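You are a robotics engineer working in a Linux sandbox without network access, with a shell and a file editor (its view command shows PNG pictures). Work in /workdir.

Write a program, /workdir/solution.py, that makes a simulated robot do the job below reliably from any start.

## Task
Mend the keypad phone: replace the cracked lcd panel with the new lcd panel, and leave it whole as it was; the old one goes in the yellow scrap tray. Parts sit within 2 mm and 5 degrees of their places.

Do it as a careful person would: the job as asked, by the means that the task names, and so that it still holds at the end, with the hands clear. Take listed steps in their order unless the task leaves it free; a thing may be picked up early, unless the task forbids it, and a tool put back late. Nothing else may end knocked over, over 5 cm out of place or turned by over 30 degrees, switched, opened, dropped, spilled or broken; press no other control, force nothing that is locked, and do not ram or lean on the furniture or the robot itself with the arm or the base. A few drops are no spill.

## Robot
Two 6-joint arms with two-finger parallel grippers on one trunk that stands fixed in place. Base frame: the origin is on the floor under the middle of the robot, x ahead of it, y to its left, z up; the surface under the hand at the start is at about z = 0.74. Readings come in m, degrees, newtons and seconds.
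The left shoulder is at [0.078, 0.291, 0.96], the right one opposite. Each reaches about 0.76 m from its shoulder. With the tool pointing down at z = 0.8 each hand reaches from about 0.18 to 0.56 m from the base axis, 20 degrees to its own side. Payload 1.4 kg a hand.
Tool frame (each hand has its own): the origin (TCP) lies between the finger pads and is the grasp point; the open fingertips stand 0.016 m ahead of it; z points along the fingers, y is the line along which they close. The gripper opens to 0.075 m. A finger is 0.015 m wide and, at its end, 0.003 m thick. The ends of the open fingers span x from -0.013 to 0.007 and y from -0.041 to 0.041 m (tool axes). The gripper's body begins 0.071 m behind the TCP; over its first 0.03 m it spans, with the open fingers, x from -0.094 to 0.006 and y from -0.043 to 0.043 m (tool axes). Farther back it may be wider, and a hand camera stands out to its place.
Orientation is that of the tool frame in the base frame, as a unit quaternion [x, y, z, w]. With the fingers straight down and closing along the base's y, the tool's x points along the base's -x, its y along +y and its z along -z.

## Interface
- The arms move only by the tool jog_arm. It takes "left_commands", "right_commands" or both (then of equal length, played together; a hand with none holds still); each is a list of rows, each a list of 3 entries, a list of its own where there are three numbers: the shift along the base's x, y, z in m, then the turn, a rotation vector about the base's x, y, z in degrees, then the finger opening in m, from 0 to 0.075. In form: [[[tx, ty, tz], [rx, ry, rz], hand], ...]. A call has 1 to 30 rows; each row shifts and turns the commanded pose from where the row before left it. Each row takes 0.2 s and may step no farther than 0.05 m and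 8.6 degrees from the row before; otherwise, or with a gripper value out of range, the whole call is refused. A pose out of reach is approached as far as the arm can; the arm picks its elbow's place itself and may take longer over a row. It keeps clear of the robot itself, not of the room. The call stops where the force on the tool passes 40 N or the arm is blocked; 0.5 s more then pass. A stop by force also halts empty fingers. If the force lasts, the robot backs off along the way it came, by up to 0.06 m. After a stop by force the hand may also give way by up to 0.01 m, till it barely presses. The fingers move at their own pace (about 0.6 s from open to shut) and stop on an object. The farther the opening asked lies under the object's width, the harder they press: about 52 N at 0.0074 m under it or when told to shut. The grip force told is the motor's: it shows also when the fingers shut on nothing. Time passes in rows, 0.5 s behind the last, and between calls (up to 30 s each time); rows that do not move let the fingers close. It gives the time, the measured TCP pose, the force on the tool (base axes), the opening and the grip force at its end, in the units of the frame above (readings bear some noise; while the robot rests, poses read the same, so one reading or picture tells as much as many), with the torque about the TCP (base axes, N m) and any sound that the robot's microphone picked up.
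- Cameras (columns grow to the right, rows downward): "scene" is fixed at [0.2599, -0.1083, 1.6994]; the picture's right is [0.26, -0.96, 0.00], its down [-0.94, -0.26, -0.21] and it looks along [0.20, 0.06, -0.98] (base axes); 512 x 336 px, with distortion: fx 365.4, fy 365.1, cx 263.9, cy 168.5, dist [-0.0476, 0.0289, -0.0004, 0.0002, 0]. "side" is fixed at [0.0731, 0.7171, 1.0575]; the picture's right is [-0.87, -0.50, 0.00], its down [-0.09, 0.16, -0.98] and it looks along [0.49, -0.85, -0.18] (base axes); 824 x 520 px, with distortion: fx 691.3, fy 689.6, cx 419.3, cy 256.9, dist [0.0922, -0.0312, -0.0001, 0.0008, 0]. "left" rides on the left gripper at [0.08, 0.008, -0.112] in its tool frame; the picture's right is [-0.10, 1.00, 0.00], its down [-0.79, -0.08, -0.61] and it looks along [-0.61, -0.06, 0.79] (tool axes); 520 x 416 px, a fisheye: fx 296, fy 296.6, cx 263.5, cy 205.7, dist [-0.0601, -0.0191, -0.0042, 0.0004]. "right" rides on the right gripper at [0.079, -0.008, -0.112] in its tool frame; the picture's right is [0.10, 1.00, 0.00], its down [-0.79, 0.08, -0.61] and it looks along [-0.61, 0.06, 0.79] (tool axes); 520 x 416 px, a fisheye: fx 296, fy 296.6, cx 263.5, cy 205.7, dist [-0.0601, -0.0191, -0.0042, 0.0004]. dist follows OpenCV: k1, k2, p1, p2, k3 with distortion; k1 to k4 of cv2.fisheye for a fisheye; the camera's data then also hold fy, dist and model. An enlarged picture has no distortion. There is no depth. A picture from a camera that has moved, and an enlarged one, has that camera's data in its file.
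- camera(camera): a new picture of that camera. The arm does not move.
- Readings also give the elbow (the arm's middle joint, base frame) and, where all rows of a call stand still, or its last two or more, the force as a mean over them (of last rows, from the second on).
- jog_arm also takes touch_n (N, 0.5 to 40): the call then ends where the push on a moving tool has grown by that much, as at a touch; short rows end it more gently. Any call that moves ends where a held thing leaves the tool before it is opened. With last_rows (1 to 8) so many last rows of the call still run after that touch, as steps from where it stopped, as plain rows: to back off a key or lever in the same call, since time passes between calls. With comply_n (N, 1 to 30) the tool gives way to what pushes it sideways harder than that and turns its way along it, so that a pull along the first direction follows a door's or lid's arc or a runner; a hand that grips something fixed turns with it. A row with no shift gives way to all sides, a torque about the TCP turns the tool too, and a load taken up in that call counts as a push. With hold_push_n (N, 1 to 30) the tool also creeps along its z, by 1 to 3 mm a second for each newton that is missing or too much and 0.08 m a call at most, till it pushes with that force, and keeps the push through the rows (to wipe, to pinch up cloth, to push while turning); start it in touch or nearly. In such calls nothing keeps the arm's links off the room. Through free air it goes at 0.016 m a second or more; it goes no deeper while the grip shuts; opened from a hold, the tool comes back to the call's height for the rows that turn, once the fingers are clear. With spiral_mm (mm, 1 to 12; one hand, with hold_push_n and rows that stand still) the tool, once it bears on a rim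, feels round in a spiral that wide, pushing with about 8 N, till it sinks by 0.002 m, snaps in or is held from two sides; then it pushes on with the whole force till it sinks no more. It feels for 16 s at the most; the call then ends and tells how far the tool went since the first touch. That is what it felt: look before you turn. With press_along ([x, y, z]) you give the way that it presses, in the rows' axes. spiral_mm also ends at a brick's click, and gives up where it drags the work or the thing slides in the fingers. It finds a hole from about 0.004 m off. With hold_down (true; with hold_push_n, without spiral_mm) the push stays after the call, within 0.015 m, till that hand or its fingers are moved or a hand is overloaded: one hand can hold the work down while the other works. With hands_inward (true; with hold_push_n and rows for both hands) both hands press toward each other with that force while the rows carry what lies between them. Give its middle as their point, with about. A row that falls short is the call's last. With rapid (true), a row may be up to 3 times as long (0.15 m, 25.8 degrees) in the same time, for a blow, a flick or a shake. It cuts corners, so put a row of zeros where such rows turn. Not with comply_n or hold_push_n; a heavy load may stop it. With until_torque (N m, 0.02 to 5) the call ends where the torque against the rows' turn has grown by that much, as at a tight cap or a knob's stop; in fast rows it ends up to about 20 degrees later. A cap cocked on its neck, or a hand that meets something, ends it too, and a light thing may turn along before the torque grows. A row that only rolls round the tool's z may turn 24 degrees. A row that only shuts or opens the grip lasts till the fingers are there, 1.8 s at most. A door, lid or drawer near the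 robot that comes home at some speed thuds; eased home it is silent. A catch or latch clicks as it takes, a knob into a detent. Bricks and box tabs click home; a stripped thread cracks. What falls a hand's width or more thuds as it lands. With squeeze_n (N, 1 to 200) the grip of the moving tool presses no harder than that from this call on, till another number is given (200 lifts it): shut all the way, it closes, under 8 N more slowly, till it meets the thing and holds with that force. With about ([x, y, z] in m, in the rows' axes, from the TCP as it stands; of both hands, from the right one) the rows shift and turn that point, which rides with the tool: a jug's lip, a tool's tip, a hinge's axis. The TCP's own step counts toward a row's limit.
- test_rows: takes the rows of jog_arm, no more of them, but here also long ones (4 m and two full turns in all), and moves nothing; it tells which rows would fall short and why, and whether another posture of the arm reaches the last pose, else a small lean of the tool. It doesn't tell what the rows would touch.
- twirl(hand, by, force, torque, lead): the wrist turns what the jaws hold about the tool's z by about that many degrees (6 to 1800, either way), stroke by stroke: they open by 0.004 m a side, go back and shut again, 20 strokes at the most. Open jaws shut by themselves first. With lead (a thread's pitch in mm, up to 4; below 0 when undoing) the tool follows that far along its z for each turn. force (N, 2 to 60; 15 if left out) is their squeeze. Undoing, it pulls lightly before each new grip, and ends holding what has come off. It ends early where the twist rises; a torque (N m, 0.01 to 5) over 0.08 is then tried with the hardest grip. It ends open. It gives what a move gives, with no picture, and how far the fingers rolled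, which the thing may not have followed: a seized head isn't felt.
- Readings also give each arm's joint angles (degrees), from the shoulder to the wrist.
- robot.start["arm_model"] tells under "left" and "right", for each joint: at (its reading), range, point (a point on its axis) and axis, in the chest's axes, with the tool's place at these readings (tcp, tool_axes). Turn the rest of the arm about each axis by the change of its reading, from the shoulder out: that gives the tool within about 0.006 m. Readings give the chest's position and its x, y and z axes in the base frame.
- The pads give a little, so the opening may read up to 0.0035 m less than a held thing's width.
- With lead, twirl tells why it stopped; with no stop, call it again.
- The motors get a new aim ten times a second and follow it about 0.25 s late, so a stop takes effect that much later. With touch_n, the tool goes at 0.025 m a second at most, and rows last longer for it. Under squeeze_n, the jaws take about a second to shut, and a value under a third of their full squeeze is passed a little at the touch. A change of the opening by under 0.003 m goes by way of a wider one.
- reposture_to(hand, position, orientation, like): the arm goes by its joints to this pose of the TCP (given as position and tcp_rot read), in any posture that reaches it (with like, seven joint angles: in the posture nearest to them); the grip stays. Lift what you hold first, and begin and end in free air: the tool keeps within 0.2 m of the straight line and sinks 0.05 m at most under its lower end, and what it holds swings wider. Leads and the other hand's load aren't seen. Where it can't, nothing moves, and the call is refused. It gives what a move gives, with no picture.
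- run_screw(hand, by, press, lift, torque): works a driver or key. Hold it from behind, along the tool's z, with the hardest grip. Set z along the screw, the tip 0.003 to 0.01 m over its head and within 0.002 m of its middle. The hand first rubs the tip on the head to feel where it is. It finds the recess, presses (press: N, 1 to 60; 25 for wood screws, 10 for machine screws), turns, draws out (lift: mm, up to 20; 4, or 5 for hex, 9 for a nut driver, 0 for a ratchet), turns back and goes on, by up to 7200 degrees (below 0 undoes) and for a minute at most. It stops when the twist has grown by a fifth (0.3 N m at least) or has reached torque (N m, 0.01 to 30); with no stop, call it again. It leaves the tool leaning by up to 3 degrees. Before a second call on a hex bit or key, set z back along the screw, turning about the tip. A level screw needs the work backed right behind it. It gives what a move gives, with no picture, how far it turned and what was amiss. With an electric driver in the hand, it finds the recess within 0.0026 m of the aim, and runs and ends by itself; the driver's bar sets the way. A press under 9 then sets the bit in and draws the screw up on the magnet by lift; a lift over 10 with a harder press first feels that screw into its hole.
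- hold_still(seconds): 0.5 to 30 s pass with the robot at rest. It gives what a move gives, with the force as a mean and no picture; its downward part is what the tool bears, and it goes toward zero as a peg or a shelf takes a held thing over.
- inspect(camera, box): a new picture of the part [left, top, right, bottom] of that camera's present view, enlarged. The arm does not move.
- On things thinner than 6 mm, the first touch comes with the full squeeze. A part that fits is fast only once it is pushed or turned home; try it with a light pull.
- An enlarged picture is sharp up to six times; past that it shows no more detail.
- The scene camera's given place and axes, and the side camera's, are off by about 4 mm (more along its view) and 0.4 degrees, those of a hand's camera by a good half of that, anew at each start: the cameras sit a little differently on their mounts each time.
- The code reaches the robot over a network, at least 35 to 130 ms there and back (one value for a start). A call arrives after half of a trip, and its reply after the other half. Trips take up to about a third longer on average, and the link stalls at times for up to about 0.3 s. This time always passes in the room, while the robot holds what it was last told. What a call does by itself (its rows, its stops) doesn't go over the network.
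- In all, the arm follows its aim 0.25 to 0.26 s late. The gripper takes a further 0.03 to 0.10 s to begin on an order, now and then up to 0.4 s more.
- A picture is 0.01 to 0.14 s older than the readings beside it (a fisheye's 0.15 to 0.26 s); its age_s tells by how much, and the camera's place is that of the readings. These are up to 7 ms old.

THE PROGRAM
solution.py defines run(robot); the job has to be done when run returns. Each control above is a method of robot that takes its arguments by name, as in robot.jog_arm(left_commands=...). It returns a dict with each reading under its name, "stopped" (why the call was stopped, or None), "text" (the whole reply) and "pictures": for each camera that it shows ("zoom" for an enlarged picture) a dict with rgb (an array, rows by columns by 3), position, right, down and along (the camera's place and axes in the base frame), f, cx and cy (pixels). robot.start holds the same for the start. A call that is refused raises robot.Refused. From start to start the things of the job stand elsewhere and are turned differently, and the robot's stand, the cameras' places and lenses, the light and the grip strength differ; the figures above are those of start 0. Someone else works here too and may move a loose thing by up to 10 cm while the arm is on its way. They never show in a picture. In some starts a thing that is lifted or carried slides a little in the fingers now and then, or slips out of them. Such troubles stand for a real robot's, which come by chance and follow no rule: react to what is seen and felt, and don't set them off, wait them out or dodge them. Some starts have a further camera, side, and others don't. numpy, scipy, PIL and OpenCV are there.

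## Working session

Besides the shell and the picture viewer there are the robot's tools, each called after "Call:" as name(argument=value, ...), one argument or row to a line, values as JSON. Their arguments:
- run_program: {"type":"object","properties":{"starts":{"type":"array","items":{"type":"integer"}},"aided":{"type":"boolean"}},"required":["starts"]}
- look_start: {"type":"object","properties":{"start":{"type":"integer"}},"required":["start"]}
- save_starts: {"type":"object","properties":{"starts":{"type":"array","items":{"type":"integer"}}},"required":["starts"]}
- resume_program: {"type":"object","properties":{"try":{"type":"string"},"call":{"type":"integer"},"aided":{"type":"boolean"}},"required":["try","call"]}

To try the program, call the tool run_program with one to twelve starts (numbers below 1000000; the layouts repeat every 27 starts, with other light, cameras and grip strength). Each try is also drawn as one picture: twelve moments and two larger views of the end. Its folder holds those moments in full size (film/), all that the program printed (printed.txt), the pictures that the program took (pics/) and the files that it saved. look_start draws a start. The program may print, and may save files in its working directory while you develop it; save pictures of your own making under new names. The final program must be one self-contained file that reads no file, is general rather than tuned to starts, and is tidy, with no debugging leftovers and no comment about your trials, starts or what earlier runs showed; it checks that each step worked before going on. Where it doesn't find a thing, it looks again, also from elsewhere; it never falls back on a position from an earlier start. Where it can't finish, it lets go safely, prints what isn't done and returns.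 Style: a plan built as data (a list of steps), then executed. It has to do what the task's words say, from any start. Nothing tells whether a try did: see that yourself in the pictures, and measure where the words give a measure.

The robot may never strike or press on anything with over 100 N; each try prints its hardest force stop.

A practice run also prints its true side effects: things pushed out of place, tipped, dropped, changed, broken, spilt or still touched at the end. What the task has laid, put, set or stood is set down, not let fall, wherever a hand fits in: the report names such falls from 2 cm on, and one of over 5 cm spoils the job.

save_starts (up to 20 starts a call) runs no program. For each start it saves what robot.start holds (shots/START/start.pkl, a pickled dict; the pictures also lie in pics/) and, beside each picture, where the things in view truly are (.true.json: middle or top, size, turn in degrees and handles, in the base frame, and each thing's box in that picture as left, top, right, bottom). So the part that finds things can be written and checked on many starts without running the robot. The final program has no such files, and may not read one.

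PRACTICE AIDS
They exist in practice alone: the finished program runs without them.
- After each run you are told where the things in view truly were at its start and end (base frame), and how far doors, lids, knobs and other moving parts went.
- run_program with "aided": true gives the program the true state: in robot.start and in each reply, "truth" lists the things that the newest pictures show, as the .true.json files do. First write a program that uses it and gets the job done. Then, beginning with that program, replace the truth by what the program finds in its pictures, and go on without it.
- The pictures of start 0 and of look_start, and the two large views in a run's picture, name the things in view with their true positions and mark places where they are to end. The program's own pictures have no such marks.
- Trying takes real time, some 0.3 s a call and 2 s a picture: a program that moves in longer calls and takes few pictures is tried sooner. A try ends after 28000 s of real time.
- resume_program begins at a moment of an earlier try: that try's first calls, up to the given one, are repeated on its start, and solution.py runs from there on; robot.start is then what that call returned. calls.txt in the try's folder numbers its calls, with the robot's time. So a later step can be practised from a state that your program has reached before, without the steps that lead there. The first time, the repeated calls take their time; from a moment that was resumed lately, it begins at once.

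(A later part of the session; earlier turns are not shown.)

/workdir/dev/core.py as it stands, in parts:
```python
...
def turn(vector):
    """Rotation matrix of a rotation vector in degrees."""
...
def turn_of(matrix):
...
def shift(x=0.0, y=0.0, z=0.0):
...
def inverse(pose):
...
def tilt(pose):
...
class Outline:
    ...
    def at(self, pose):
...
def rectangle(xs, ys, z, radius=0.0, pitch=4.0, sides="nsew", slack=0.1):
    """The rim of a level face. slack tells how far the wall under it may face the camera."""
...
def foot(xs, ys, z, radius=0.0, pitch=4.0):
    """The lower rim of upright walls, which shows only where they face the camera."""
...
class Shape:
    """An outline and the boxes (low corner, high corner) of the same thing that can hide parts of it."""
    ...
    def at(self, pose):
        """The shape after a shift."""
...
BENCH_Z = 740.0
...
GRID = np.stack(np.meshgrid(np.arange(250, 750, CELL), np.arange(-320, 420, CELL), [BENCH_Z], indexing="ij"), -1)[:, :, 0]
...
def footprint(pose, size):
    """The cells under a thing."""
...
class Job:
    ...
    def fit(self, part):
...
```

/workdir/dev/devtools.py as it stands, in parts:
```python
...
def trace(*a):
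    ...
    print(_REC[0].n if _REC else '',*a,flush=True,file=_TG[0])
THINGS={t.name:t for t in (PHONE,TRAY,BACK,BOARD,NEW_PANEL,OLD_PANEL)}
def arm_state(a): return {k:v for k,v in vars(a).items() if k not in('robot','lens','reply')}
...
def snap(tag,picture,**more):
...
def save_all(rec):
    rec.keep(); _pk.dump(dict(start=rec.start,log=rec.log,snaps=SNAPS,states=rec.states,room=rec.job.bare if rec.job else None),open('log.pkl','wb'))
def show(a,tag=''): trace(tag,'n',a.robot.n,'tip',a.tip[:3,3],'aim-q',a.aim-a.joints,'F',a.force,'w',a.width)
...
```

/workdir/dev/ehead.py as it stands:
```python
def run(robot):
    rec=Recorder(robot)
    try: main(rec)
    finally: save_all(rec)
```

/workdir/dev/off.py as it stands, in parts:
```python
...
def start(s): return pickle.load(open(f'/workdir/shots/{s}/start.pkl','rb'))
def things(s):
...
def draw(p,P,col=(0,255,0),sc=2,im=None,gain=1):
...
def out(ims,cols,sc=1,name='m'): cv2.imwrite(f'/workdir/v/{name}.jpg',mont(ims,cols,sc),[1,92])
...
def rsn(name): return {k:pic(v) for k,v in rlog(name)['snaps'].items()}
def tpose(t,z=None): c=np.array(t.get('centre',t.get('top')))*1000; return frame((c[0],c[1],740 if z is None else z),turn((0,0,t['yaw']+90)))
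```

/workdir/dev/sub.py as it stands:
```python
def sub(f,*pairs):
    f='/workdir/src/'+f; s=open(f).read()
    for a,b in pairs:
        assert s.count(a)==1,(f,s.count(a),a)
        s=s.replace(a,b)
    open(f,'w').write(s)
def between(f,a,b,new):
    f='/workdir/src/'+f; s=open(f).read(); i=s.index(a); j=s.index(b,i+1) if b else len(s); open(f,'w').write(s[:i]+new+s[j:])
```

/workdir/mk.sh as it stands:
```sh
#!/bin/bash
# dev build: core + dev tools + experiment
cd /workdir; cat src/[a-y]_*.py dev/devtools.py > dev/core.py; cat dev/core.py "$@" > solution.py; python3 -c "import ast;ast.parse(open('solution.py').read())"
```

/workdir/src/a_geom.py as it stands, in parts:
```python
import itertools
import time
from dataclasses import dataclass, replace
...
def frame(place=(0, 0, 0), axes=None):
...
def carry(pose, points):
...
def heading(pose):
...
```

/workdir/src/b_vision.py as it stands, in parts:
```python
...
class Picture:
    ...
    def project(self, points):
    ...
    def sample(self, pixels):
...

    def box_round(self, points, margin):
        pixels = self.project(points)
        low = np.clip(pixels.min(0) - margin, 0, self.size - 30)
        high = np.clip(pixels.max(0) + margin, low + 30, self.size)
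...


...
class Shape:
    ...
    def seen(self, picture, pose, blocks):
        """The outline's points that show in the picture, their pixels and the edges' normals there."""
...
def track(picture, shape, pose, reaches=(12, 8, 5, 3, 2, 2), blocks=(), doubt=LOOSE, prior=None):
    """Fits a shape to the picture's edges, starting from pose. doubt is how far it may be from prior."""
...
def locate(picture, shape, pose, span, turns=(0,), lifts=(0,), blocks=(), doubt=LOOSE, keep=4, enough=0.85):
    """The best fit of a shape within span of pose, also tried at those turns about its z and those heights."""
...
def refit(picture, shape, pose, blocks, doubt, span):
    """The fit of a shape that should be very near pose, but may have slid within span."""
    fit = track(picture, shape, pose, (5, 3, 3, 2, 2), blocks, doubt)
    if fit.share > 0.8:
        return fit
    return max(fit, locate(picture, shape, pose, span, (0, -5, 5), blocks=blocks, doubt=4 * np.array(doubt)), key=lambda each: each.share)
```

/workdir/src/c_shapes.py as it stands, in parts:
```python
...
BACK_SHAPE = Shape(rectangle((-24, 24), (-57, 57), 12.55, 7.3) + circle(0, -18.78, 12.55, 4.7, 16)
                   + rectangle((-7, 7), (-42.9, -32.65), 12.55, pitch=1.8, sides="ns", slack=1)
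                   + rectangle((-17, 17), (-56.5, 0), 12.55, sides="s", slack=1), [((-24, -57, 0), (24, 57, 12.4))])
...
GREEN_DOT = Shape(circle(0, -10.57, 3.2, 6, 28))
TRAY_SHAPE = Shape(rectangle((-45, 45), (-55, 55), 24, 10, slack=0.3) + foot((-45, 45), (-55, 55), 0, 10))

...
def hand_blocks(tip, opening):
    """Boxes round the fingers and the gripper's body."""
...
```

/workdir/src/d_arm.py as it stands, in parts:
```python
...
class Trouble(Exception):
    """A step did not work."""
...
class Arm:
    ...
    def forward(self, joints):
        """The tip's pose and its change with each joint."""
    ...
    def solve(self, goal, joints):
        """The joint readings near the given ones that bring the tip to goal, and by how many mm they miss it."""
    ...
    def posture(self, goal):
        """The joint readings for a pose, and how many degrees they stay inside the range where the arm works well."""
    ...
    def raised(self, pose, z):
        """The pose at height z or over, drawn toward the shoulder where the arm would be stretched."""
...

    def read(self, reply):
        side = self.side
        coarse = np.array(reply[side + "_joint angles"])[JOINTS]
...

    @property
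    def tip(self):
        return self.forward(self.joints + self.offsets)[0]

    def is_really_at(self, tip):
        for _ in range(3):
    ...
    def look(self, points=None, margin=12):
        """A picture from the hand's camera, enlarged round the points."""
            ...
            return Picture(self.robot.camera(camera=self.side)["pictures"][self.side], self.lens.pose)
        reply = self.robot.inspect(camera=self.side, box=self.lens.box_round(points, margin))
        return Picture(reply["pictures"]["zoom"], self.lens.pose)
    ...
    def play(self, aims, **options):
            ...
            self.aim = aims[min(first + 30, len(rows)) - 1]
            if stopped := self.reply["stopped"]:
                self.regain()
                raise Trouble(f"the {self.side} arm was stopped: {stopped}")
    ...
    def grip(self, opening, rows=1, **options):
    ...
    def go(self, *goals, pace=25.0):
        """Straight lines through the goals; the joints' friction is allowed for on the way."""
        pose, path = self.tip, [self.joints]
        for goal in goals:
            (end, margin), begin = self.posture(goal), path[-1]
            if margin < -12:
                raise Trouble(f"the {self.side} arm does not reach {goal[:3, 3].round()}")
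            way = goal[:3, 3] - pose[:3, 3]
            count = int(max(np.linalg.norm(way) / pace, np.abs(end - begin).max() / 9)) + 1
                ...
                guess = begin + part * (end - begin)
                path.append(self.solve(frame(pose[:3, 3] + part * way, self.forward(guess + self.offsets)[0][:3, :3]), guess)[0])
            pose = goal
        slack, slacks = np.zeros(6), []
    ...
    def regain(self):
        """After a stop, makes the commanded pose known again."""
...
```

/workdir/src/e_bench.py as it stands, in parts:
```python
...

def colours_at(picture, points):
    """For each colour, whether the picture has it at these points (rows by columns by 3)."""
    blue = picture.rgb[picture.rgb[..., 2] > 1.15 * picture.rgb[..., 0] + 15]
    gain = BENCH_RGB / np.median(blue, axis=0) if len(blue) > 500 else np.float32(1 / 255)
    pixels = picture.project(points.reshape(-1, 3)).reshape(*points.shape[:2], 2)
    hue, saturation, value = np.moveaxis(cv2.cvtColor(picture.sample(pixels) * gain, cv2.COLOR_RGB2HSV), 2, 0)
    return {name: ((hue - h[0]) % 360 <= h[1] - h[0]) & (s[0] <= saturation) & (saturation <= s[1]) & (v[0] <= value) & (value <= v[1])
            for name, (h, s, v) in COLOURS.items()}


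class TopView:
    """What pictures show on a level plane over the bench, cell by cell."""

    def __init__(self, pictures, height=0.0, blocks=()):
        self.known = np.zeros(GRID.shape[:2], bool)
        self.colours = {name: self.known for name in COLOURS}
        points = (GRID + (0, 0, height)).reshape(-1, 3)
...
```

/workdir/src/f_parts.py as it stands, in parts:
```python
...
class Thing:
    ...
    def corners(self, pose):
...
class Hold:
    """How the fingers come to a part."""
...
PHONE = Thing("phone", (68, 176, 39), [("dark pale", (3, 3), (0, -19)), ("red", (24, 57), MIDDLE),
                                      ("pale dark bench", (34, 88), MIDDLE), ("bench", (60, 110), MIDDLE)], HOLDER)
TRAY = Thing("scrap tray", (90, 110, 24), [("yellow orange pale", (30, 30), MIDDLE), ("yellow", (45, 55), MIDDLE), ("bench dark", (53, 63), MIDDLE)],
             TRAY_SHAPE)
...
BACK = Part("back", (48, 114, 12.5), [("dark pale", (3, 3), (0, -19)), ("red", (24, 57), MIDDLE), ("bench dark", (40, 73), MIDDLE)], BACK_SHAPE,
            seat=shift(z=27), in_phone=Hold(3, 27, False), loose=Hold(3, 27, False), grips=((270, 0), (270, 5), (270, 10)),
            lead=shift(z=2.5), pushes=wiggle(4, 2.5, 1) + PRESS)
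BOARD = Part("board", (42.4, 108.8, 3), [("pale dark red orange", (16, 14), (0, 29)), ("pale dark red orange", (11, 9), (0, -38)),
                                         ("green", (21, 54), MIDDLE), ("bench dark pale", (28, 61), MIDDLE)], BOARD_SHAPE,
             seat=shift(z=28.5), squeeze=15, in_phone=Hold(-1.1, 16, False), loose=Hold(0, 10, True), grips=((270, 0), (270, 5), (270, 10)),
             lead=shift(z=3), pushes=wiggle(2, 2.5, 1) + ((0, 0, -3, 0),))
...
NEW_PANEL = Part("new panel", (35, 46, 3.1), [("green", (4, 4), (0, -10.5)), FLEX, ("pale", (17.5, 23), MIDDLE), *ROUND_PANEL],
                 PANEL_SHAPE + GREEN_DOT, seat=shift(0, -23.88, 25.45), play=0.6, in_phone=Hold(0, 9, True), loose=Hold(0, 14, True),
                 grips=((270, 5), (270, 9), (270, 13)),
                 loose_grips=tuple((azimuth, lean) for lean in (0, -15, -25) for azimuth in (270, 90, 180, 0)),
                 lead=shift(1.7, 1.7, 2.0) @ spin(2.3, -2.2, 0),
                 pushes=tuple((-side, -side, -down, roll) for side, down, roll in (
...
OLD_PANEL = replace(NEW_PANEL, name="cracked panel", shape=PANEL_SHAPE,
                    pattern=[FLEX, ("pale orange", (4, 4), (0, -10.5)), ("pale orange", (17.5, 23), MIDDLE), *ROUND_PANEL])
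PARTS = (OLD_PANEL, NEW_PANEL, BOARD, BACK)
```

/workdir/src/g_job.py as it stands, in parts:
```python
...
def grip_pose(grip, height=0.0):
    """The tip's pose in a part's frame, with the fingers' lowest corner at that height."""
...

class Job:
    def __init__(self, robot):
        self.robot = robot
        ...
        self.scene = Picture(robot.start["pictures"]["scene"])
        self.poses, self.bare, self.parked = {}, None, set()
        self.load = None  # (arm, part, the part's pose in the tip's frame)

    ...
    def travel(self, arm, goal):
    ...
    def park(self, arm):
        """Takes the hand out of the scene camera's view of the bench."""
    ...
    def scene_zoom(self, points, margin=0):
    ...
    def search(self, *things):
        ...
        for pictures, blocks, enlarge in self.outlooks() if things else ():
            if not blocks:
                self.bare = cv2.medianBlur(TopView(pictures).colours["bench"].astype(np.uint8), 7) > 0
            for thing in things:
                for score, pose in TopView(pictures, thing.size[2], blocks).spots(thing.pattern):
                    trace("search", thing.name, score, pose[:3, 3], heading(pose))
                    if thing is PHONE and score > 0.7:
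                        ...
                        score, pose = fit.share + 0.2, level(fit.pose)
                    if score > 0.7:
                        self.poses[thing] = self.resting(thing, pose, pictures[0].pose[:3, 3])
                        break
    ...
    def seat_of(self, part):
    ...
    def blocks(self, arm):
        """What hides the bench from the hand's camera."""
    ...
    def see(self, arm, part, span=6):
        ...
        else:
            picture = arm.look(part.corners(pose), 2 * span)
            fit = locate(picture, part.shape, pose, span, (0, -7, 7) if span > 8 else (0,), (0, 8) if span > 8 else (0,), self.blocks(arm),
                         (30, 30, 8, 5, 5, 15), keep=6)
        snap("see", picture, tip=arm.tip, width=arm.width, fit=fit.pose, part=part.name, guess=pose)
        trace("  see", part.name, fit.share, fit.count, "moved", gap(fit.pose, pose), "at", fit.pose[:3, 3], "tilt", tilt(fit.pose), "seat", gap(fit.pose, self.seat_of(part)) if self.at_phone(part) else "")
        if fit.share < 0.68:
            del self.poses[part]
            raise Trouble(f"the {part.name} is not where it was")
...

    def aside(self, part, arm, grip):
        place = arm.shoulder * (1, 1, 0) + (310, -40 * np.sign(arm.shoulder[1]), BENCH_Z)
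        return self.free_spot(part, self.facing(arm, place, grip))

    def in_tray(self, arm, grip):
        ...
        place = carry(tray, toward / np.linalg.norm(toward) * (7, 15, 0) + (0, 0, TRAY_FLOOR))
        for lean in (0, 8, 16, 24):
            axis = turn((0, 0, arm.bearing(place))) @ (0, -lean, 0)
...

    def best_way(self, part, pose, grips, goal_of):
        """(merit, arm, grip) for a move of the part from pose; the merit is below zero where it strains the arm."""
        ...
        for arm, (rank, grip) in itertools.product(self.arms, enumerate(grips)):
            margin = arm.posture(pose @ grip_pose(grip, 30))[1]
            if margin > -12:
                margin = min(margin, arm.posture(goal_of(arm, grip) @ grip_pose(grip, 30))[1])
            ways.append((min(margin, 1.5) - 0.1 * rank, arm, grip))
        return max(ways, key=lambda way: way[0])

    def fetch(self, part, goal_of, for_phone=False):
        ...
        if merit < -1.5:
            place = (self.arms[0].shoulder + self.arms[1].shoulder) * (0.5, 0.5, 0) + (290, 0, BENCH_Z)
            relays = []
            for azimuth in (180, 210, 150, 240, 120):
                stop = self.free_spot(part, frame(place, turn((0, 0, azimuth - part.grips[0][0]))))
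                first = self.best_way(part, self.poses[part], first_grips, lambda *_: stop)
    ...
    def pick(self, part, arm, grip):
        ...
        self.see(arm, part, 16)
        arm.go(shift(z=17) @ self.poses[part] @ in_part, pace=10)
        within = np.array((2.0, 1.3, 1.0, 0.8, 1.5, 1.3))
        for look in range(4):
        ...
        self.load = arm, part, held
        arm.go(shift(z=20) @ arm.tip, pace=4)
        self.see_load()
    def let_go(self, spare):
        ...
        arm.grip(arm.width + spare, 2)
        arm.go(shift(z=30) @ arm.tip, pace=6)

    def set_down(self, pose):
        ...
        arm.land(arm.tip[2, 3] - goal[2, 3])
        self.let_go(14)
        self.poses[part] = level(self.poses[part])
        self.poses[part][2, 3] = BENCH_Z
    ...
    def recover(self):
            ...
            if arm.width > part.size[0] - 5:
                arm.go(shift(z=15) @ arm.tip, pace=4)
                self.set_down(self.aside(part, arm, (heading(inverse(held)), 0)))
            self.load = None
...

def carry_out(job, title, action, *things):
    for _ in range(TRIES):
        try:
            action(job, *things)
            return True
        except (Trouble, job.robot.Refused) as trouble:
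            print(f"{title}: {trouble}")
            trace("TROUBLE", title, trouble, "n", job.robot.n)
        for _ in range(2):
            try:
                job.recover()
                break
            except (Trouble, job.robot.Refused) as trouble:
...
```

View /workdir/v/m.jpg

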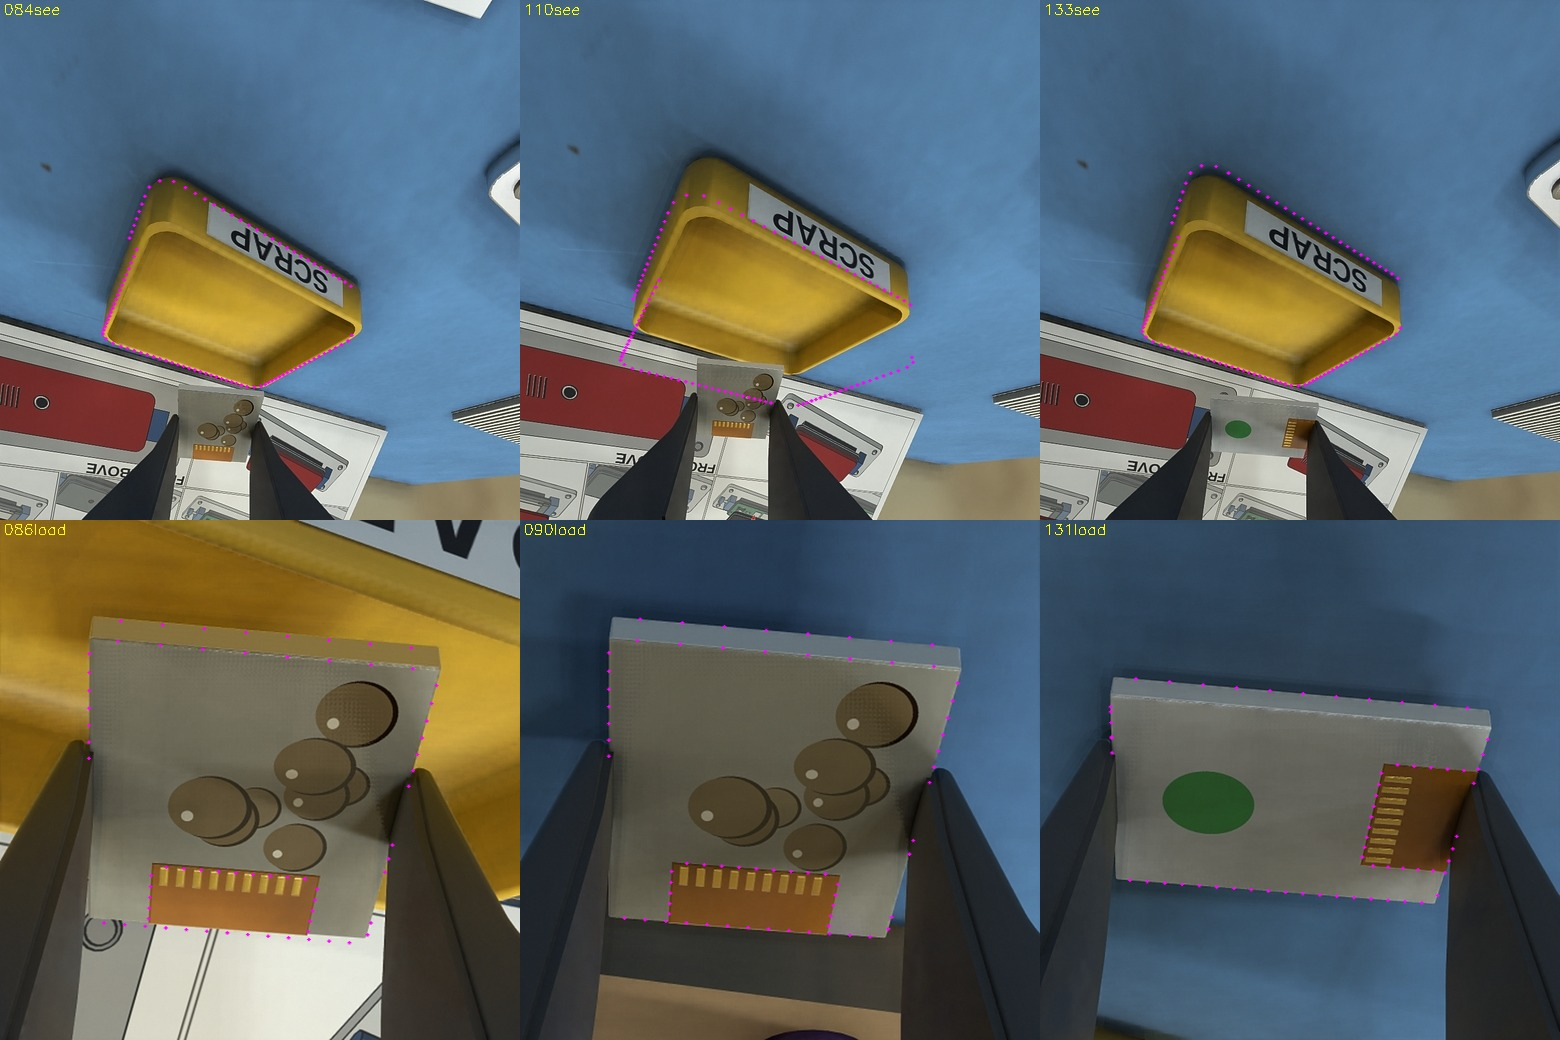

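```bash
cd /workdir/dev && cat > ed.py <<'E'
from sub import *
sub('b_vision.py',
('''    def box_round(self, points, margin):
        pixels = self.project(points)
''','''    def box_round(self, points, margin, least=0):
        pixels = self.project(points)
        margin = max(margin, (least - np.ptp(pixels, axis=0).max()) / 2)
'''),
('''    fit = track(picture, shape, pose, (5, 3, 3, 2, 2), blocks, doubt)
    if fit.share > 0.8:
        return fit
    return max(fit, locate(picture, shape, pose, span, (0, -5, 5), blocks=blocks, doubt=4 * np.array(doubt)), key=lambda each: each.share)
''','''    fit = max((track(picture, shape, pose, reaches + (3, 3, 2, 2), blocks, doubt) for reaches in ((5,), (12, 8, 5))), key=lambda each: each.share)
    if fit.share > 0.8:
        return fit
    wide = locate(picture, shape, pose, span, (0, -5, 5), (0, -3), blocks, 4 * np.array(doubt), keep=6)
    return max(fit, wide, key=lambda each: each.share)
'''))
sub('d_arm.py',
('box=self.lens.box_round(points, margin))','box=self.lens.box_round(points, margin, 190))'),
('''            if stopped := self.reply["stopped"]:
''','''            if stopped := self.reply["stopped"] or next((text for name, text in self.reply.items() if "out of reach" in name), None):
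'''),
('''        """Straight lines through the goals; the joints' friction is allowed for on the way."""
        pose, path = self.tip, [self.joints]
        for goal in goals:
            (end, margin), begin = self.posture(goal), path[-1]
            if margin < -12:
                raise Trouble(f"the {self.side} arm does not reach {goal[:3, 3].round()}")
''','''        """Swings through the goals, with an even change of height; the joints' friction is allowed for on the way."""
        pose, path = self.tip, [self.joints]
        for goal in goals:
            begin, end = path[-1], self.posture(goal)[0]
'''),
('''                path.append(self.solve(frame(pose[:3, 3] + part * way, self.forward(guess + self.offsets)[0][:3, :3]), guess)[0])
''','''                between = self.forward(guess + self.offsets)[0]
                between[2, 3] = pose[2, 3] + part * way[2]
                path.append(self.solve(between, guess)[0])
'''),
('''    def read(self, reply):
''','''    def lifted(self, height):
        return self.raised(self.tip, self.tip[2, 3] + height)

    def read(self, reply):
'''))
sub('e_bench.py',
('''def colours_at(picture, points):
    """For each colour, whether the picture has it at these points (rows by columns by 3)."""
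    blue''','''def colours_in(picture, rgb):
    """For each colour, which of these samples from the picture have it."""
    blue'''),
('''    pixels = picture.project(points.reshape(-1, 3)).reshape(*points.shape[:2], 2)
    hue, saturation, value = np.moveaxis(cv2.cvtColor(picture.sample(pixels) * gain, cv2.COLOR_RGB2HSV), 2, 0)
''','''    hue, saturation, value = np.moveaxis(cv2.cvtColor(rgb * gain, cv2.COLOR_RGB2HSV), 2, 0)
'''),
('''class TopView:''','''def colours_at(picture, points):
    return colours_in(picture, picture.sample(picture.project(points.reshape(-1, 3)).reshape(*points.shape[:2], 2)))


def silhouette(picture, colour):
    """A picture that shows only the hull of the largest patch of that colour."""
    mask = cv2.medianBlur(colours_in(picture, picture.rgb)[colour].astype(np.uint8), 5)
    patches = cv2.findContours(mask, cv2.RETR_EXTERNAL, cv2.CHAIN_APPROX_SIMPLE)[0]
    plain = copy.copy(picture)
    plain.rgb = np.zeros_like(picture.rgb)
    if patches:
        cv2.fillConvexPoly(plain.rgb, cv2.convexHull(max(patches, key=cv2.contourArea)), (255, 255, 255))
    return plain


class TopView:'''))
sub('a_geom.py',('import itertools\n','import copy\nimport itertools\n'))
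sub('f_parts.py',('for lean in (0, -15, -25) for','for lean in (0, -15, -25, -35, -42) for'))
E
python3 ed.py; cd ..; ./mk.sh; cd dev; cat > t16.py <<'E'
from off import *
ims=[]
for run in ('028_start3','028_start5','028_start6','026_start0'):
    S=rsn(run)
    for k,p in S.items():
        if getattr(p,'part','')=='scrap tray':
            q=silhouette(p,'yellow'); bl=hand_blocks(p.tip,p.width)+[(p.tip,(-24,-18,-8),(24,18,2))]
            f=locate(q,TRAY_SHAPE,p.guess,20,(0,-7,7),(0,),bl,(30,30,2,0.3,0.3,15),keep=6)
            print(run,k,f.share,f.count,f.pose[:3,3],heading(f.pose),'old',p.fit[:3,3],'guess',p.guess[:3,3],heading(p.guess))
            q.rgb=q.rgb*0.3+p.rgb*0.7
            ims.append(draw(q,carry(f.pose,TRAY_SHAPE.seen(q,f.pose,bl)[0]),(255,0,255),1))
out(ims,3)
E
python3 t16.py
```

```text
028_start3 084see 0.75 72 [672.25 -34.26 736.48] 178.24733030431693 old [671.56 -36.04 737.79] guess [662.00 -36.00 740.00] 180.0
028_start3 110see 0.6938775510204082 68 [660.13 -37.22 719.01] 178.3877538992832 old [651.56 -43.05 746.55] guess [671.56 -36.04 737.79] 178.6095688142474
028_start3 133see 0.8658536585365854 71 [671.54 -38.21 738.19] 179.07728429722715 old [667.94 -37.31 739.19] guess [662.00 -36.00 740.00] 180.0
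028_start5 091see 0.65625 63 [595.94 -81.58 734.03] 148.2773768625741 old [595.25 -83.13 734.28] guess [594.00 -88.00 740.00] 150.0
028_start6 088see 0.9285714285714286 65 [646.54  22.90 740.61] 68.93884467978653 old [644.30  23.65 740.75] guess [642.00  26.00 740.00] 67.5
026_start0 061see 0.7066666666666667 53 [387.65  32.08 741.11] -88.23906025413731 old [388.96  31.66 738.82] guess [390.00  32.00 740.00] -90.00000000000001
```

View /workdir/v/m.jpg

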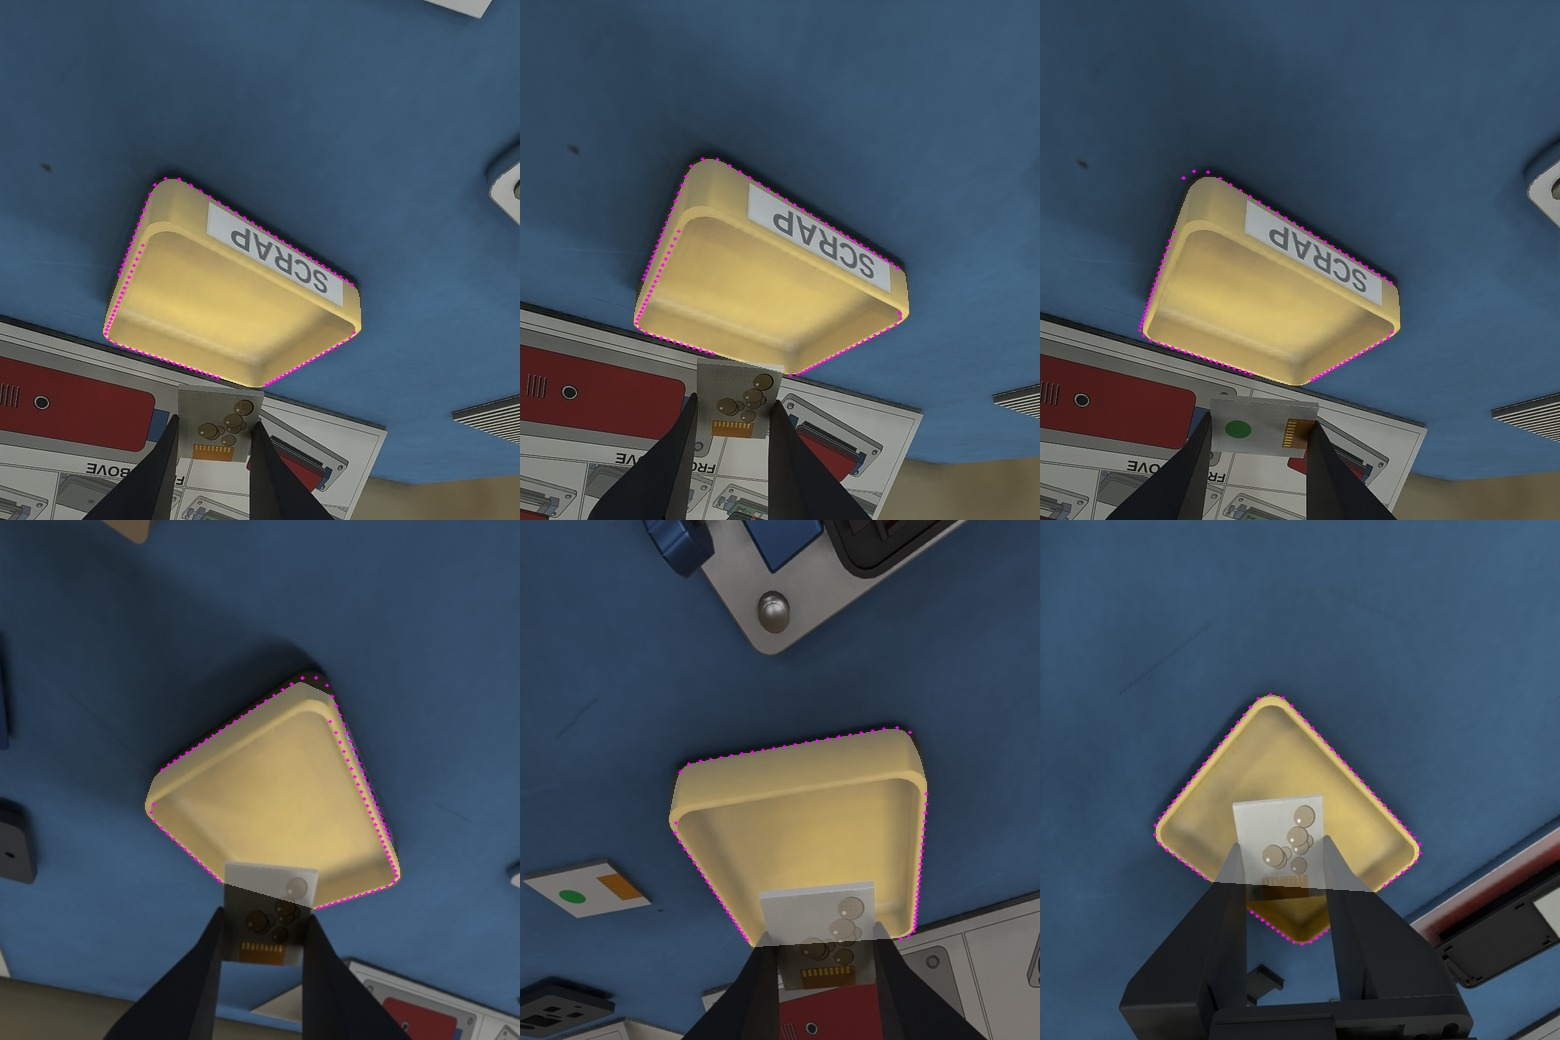

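```bash
cd /workdir/dev; python3 lg.py 028_start3 82 90 | cut -c1-330; python3 lg.py 028_start3 106 112 | cut -c1-330;  python3 lg.py 028_start3 130 136 | cut -c1-330; python3 -c "
from off import *
S=rsn('028_start3')
for k in ('084see','110see','133see'): print(k,S[k].tip[:3,3],S[k].pose[:3,3],S[k].focal,S[k].centre,turn_of(S[k].pose))
"
```

```text
82 inspect right
83 jog_arm right 22 t 138.8 [0.6474, -0.0457, 0.8283] [23.6, 72.4, 0.0, 30.7, 38.0, 90.8, -0.1] aim [23.67 73.26 30.53 38.23 90.68 -0.09] F [2.1, 1.1, 0.5] w 0.0339  []
84 inspect right
85 jog_arm right 7 t 141.3 [0.656, -0.0448, 0.7809] [23.4, 80.9, 0.0, 24.2, 36.4, 90.8, 0.0] aim [23.34 80.59 23.94 35.78 90.65 -0.09] F [4.0, 1.8, -1.0] w 0.0339  []
86 inspect right
87 jog_arm right 1 t 142.6 [0.6547, -0.0447, 0.7794] [23.4, 80.8, 0.0, 24.5, 36.3, 90.9, -0.1] aim [23.34 80.59 23.94 35.78 90.65 -0.09] F [3.8, 1.1, -0.6] w 0.0339  []
88 jog_arm right 7 t 144.6 [0.6505, -0.0476, 0.7911] [23.4, 78.2, 0.0, 26.9, 37.3, 90.8, -0.1] aim [23.46 80.26 21.75 39.12 90.84 -0.16] F [-0.3, -0.8, -0.4] w 0.0339  []
89 jog_arm right 24 t 150.2 [0.3791, -0.2579, 0.7754] [7.5, 23.0, 0.0, 127.9, 12.4, 89.8, -0.3] aim [  7.59  22.47 127.07  12.35  90.63  -0.21] F [-1.0, -0.9, -1.3] w 0.0339  []
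90 inspect right
106 jog_arm right 1 t 173.8 [0.3706, -0.259, 0.7549] [8.0, 27.7, 0.0, 126.6, 12.9, 90.8, -0.1] aim [  7.84  29.86 126.61  12.52  90.84  -0.15] F [-3.4, -0.8, 9.0] w 0.0342  []
107 jog_arm right 9 t 176.2 [0.3698, -0.2593, 0.7764] [7.9, 24.0, 0.0, 125.5, 18.0, 90.8, -0.2] aim [  7.80  23.84 125.52  17.26  90.89  -0.16] F [1.1, 0.2, -1.5] w 0.034  []
108 inspect right
109 jog_arm right 25 t 182.4 [0.6493, -0.0524, 0.8014] [23.0, 79.9, 0.0, 20.6, 43.1, 90.8, 0.2] aim [23.10 76.47 24.57 40.62 90.58  0.07] F [1.6, 0.6, -0.5] w 0.034  []
110 inspect right
111 jog_arm right 1 t 183.8 [0.6504, -0.0517, 0.8042] [23.0, 79.8, 0.0, 20.3, 43.0, 90.8, 0.2] aim [23.10 76.47 24.57 40.62 90.58  0.07] F [3.5, 2.2, -1.2] w 0.034  []
112 jog_arm right 1 t 184.6 [0.6504, -0.0517, 0.8042] [23.0, 79.8, 0.0, 20.3, 43.0, 90.8, 0.2] aim [23.10 76.47 24.57 40.62 90.58  0.07] F [3.3, 0.8, -1.4] w 0.034  []
130 jog_arm right 9 t 220.9 [0.531, -0.0654, 0.7697] [26.6, 70.7, 0.0, 40.7, 56.7, 92.5, 7.7] aim [26.56 69.73 40.46 56.55 92.54  7.62] F [-0.1, 0.2, -2.0] w 0.0449  []
131 inspect right
132 jog_arm right 13 t 224.5 [0.6482, -0.0436, 0.8271] [23.7, 72.5, 0.0, 30.9, 37.4, 90.7, -0.2] aim [23.57 72.81 31.38 37.67 90.57 -0.26] F [-5.0, -2.1, -0.6] w 0.0449  []
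133 inspect right
134 jog_arm right 7 t 226.9 [0.655, -0.0474, 0.7829] [23.2, 79.2, 0.0, 27.0, 35.3, 90.7, -0.2] aim [23.23 76.82 31.25 32.16 90.56 -0.25] F [-4.3, -0.8, 0.4] w 0.0449  []
135 inspect right
136 jog_arm right 2 t 228.3 [0.6551, -0.0467, 0.7839] [23.2, 78.3, 0.0, 28.7, 34.1, 90.6, -0.2] aim [23.18 78.62 28.74 33.90 90.56 -0.26] F [0.0, -0.3, 0.2] w 0.0449  []
084see [659.60 -41.36 817.84] [ 528.01 -107.08  865.19] [333.70 333.70] [215.40 460.30] [ 57.53 100.63  77.77]
110see [661.66 -48.09 790.63] [ 531.08 -111.13  844.05] [331.80 331.80] [214.20 438.50] [ 59.71 102.04  75.81]
133see [660.33 -39.31 816.79] [ 528.77 -105.71  863.27] [331.40 331.40] [220.60 458.10] [ 57.18 100.51  78.16]
```

```bash
cd /workdir/dev && cat > ed.py <<'E'
from sub import *
sub('c_shapes.py',('TRAY_SHAPE = Shape(rectangle((-45, 45), (-55, 55), 24, 10, slack=0.3) + foot((-45, 45), (-55, 55), 0, 10))',
 'TRAY_SHAPE = Shape(rectangle((-45, 45), (-55, 55), 24, 10, slack=0) + foot((-45, 45), (-55, 55), 0, 10))'))
sub('g_job.py',
('''        self.poses, self.bare, self.parked = {}, None, set()
''','''        self.poses, self.parked = {}, set()
        self.bare = self.strange = None  # the cells where the bench is free, and those where something may stand tall
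'''),
('''            if not blocks:
                self.bare = cv2.medianBlur(TopView(pictures).colours["bench"].astype(np.uint8), 7) > 0
''','''            if not blocks:
                colours = TopView(pictures).colours
                self.bare = cv2.medianBlur(colours["bench"].astype(np.uint8), 7) > 0
                self.strange = cv2.medianBlur((colours["bench"] | colours["dark"] | colours["pale"]).astype(np.uint8), 7) == 0
'''),
('''                    if score > 0.7:
                        self.poses[thing] = self.resting''','''                    if score > 0.7 and (thing not in PANELS or is_new(enlarge(thing.corners(pose), 6), pose) == (thing is NEW_PANEL)):
                        self.poses[thing] = self.resting'''),
('''class Job:
''','''def is_new(picture, pose):
    """Whether the panel at that pose bears the green dot."""
    points = carry(pose, [(x, y, 3) for x in range(-10, 11) for y in range(-20, 1)])
    return colours_at(picture, points[None])["green"].mean() > 0.08


class Job:
'''),
('''        else:
            picture = arm.look(part.corners(pose), 2 * span)
''','''        elif part is TRAY:
            picture = silhouette(arm.look(part.corners(pose), 2 * span), "yellow")
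            fit = locate(picture, part.shape, pose, span, (0, -7, 7), blocks=self.blocks(arm), doubt=(30, 30, 0.4, 0.3, 0.3, 15), keep=6)
        else:
            picture = arm.look(part.corners(pose), 2 * span)
'''),
('''        if fit.share < 0.68:
''','''        if fit.share < (0.45 if part is TRAY else 0.68) or part in PANELS and is_new(picture, fit.pose) != (part is NEW_PANEL):
'''),
('''        place = arm.shoulder * (1, 1, 0) + (310, -40 * np.sign(arm.shoulder[1]), BENCH_Z)
        return self.free_spot(part, self.facing(arm, place, grip))
''','''        place = arm.shoulder * (1, 1, 0) + (310, -40, BENCH_Z) if arm.side == "left" else self.between_arms
        return self.free_spot(part, self.facing(arm, place, grip))
'''),
('''    def aside(self''','''    @property
    def between_arms(self):
        return (self.arms[0].shoulder + self.arms[1].shoulder) * (0.5, 0.5, 0) + (290, 0, BENCH_Z)

    def aside(self'''),
('''            place = (self.arms[0].shoulder + self.arms[1].shoulder) * (0.5, 0.5, 0) + (290, 0, BENCH_Z)
''',''),
('frame(place, turn((0, 0, azimuth - part.grips[0][0])))','frame(self.between_arms, turn((0, 0, azimuth - part.grips[0][0])))'),
('''    def best_way(self''','''    def room(self, arm, tip):
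        """How well the arm manages that pose: the joints' margin up to 1.5, less if the low camera comes near something."""
        margin = min(arm.posture(shift(z=30) @ tip)[1], 1.5)
        camera = carry(tip, arm.mount[:3, 3])
        if camera[2] < BENCH_Z + 100:
            near = self.strange & (np.linalg.norm(GRID[..., :2] - camera[:2], axis=2) < 55)
            if TRAY in self.poses and camera[2] > BENCH_Z + 55:
                near &= ~footprint(self.poses[TRAY], np.add(TRAY.size, 16))
            margin -= min(0.02 * near.sum(), 6)
        return margin

    def best_way(self'''),
('''            margin = arm.posture(pose @ grip_pose(grip, 30))[1]
            if margin > -12:
                margin = min(margin, arm.posture(goal_of(arm, grip) @ grip_pose(grip, 30))[1])
            ways.append((min(margin, 1.5) - 0.1 * rank, arm, grip))
''','''            margin = self.room(arm, pose @ grip_pose(grip))
            if margin > -12:
                margin = min(margin, self.room(arm, goal_of(arm, grip) @ grip_pose(grip)))
            ways.append((margin - 0.05 * rank, arm, grip))
'''),
('''        for lean in (0, 8, 16, 24):''','''        for lean in (0, 6, 12):'''),
('''        arm.go(shift(z=17) @ self.poses[part] @ in_part, pace=10)
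''','''        if self.room(arm, self.poses[part] @ in_part) < -12:
            raise Trouble(f"the {part.name} lies badly for that grip")
        arm.go(shift(z=17) @ self.poses[part] @ in_part, pace=10)
'''),
('arm.go(shift(z=20) @ arm.tip, pace=4)','arm.go(arm.lifted(20), pace=4)'),
('arm.go(shift(z=30) @ arm.tip, pace=6)','arm.go(arm.lifted(30), pace=6)'),
('arm.go(shift(z=15) @ arm.tip, pace=4)','arm.go(arm.lifted(12), pace=4)'),
('self.let_go(14)\n        self.poses[part] = level','self.let_go(10)\n        self.poses[part] = level'),
('''self.set_down(self.aside(part, arm, (heading(inverse(held)), 0)))''','''self.set_down(self.aside(part, arm, (heading(inverse(held)), 0)))'''),
)
between('g_job.py','def carry_out',None,'''def carry_out(job, title, action, *things):
    for attempt in range(TRIES):
        try:
            if attempt:
                job.recover()
            action(job, *things)
            return True
        except (Trouble, job.robot.Refused) as trouble:
            print(f"{title}: {trouble}")
            trace("TROUBLE", title, trouble, "n", job.robot.n)
    return False
''')
sub('f_parts.py',('PARTS = (OLD_PANEL, NEW_PANEL, BOARD, BACK)','''COVER = replace(BACK, name="cover", size=(48, 114, 5.55), shape=BACK_SHAPE.at(shift(z=-7)), seat=shift(z=34), in_phone=Hold(1.2, 27, False),
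                loose=Hold(0, 14, True))
PANELS = (OLD_PANEL, NEW_PANEL)
PARTS = (*PANELS, BOARD, BACK, COVER)'''))
E
python3 ed.py; sed -i 's/THINGS={t.name:t for t in (PHONE,TRAY,BACK,BOARD,NEW_PANEL,OLD_PANEL)}/THINGS={t.name:t for t in (PHONE,TRAY,*PARTS)}/; s/'"'load','bare')"'/'"'load','bare','strange')"'/; s/room=rec.job.bare if rec.job else None/room=(rec.job.bare,rec.job.strange) if rec.job else None/; s/j.bare=d\[.room.\]/j.bare,j.strange=d["room"]/' devtools.py
cat > e10.py <<'E'
def main(robot):
    job=robot.job=Job(robot); job.prepare(); job.poses[COVER]=job.seat_of(COVER); F=job.poses[PHONE]
    arm=job.arms[0]
    show(arm,'before regain'); j=arm.joints; arm.regain(); show(arm,'after'); trace(arm.joints-j, arm.reply['time'], arm.reply['stopped'])
    j=arm.joints; arm.grip(60,3); trace('still',arm.joints-j)
    job.set_aside(COVER)
    snap('coverbench',arm.look(COVER.corners(job.poses[COVER]),20),tip=arm.tip,width=arm.width,M=job.poses[COVER])
    arm.opening=75
    for k,(dz,az,lean,dy) in enumerate(((30,270,5,0),(70,270,0,30),(50,240,0,20))):
        job.travel(arm,F@shift(0,dy,27+dz)@grip_pose((az,lean))); p=job.look_at_phone(arm,12)
        snap('open%d'%k,arm.look(BACK.corners(job.seat_of(BACK)),8),tip=arm.tip,width=arm.width,M=F)
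    job.park(arm); snap('scene',job.scene_zoom(PHONE.corners(F),6),M=F)
    job.fit(COVER)
    job.finish()
E
cd ..; ./mk.sh dev/ehead.py dev/e10.py; cd dev; cat > t17.py <<'E'
from off import *
class R: pass
for s in range(27):
    r=R(); r.start=start(s); j=Job(r); th=things(s)
    pics=[j.scene]
    c=TopView(pics).colours
    j.bare=np.ones(GRID.shape[:2],bool); j.strange=np.zeros(GRID.shape[:2],bool)
    y0=th['front housing']['centre'][1]*1000
    j.strange|=footprint(shift(480,y0-400,740),(100,200))
    j.poses[PHONE]=shift(530,y0,740); j.poses[TRAY]=tpose(th['scrap tray']); j.poses[NEW_PANEL]=tpose(th['new lcd panel'])
    stop=frame(j.between_arms,turn((0,0,-90)))
    m,a,g=j.best_way(OLD_PANEL,stop,OLD_PANEL.loose_grips+OLD_PANEL.grips,j.in_tray); T=j.in_tray(a,g)
    m2,a2,g2=j.best_way(NEW_PANEL,j.poses[NEW_PANEL],OLD_PANEL.loose_grips+OLD_PANEL.grips,lambda *_:stop)
    print(s,'tray',round(m,1),a.side,g,round(tilt(T)),'panel',round(m2,1),a2.side,g2)
E
python3 t17.py
```

```text
0 tray 1.5 left (270, 0) 0 panel -21.7 right (180, -15)
1 tray 1.3 right (270, -15) 6 panel 1.5 right (270, 0)
2 tray 0.9 left (270, -35) 0 panel 1.5 right (270, 0)
3 tray 1.1 right (270, -25) 12 panel 1.1 right (270, -25)
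4 tray 1.3 right (270, -15) 12 panel 1.5 right (270, 0)
5 tray 1.1 left (270, -25) 12 panel 1.5 right (270, 0)
6 tray 1.1 left (270, -25) 12 panel -2.3 right (270, -35)
7 tray 1.5 right (270, 0) 12 panel 1.5 right (270, 0)
8 tray 1.3 right (270, -15) 6 panel 1.5 right (270, 0)
9 tray 1.5 left (270, 0) 0 panel 1.5 right (270, 0)
10 tray 1.3 right (270, -15) 6 panel 1.5 right (270, 0)
11 tray 1.5 left (270, 0) 0 panel -26.6 right (180, -25)
12 tray 1.1 left (270, -25) 12 panel 1.5 right (270, 0)
13 tray 1.1 left (270, -25) 12 panel 1.3 right (270, -15)
14 tray 1.3 right (270, -15) 0 panel 1.5 right (270, 0)
15 tray 1.1 left (270, -25) 12 panel 1.5 left (270, 0)
16 tray 1.5 right (270, 0) 12 panel 1.5 right (270, 0)
17 tray 0.7 right (270, -15) 6 panel 1.5 right (270, 0)
18 tray 1.5 left (270, 0) 0 panel -26.6 right (180, -25)
19 tray 1.3 right (270, -15) 0 panel 1.5 right (270, 0)
20 tray 1.3 right (270, -15) 0 panel 1.5 right (270, 0)
21 tray 1.5 left (270, 0) 0 panel 0.8 left (180, -35)
22 tray 1.5 left (270, 0) 0 panel -21.7 right (180, -15)
23 tray 1.1 left (270, -25) 12 panel 1.5 left (270, 0)
24 tray 1.3 right (270, -15) 6 panel 1.5 left (270, 0)
25 tray 1.3 right (270, -15) 0 panel 1.5 right (270, 0)
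26 tray 1.3 right (270, -15) 12 panel 1.5 right (270, 0)
```

```bash
cd /workdir/dev && cat > ed.py <<'E'
from sub import *
between('g_job.py','''        if camera[2] < BENCH_Z + 100:''','''    def best_way''','''        heights = 70.0 * self.strange
        for thing in {PHONE, TRAY} & set(self.poses):
            heights[footprint(self.poses[thing], np.add(thing.size, 12))] = thing.size[2]
        near = (np.linalg.norm(GRID[..., :2] - camera[:2], axis=2) < 50) & (BENCH_Z + heights + 25 > camera[2])
        return margin - min(0.02 * near.sum(), 6)

''')
E
python3 ed.py; cd ..; ./mk.sh dev/ehead.py dev/e10.py; cd dev; time python3 t17.py | grep -v "tray 1.[35]"
```

```text
3 tray 1.1 right (270, -25) 12 panel 1.1 right (270, -25)
6 tray 1.1 left (270, -25) 12 panel -0.6 right (270, -35)
12 tray 1.1 left (270, -25) 12 panel 1.5 right (270, 0)
13 tray 1.1 left (270, -25) 12 panel 1.3 right (270, -15)
15 tray 1.1 left (270, -25) 12 panel 1.5 left (270, 0)
real	0m42.965s
user	0m45.521s
sys	0m0.602s
```

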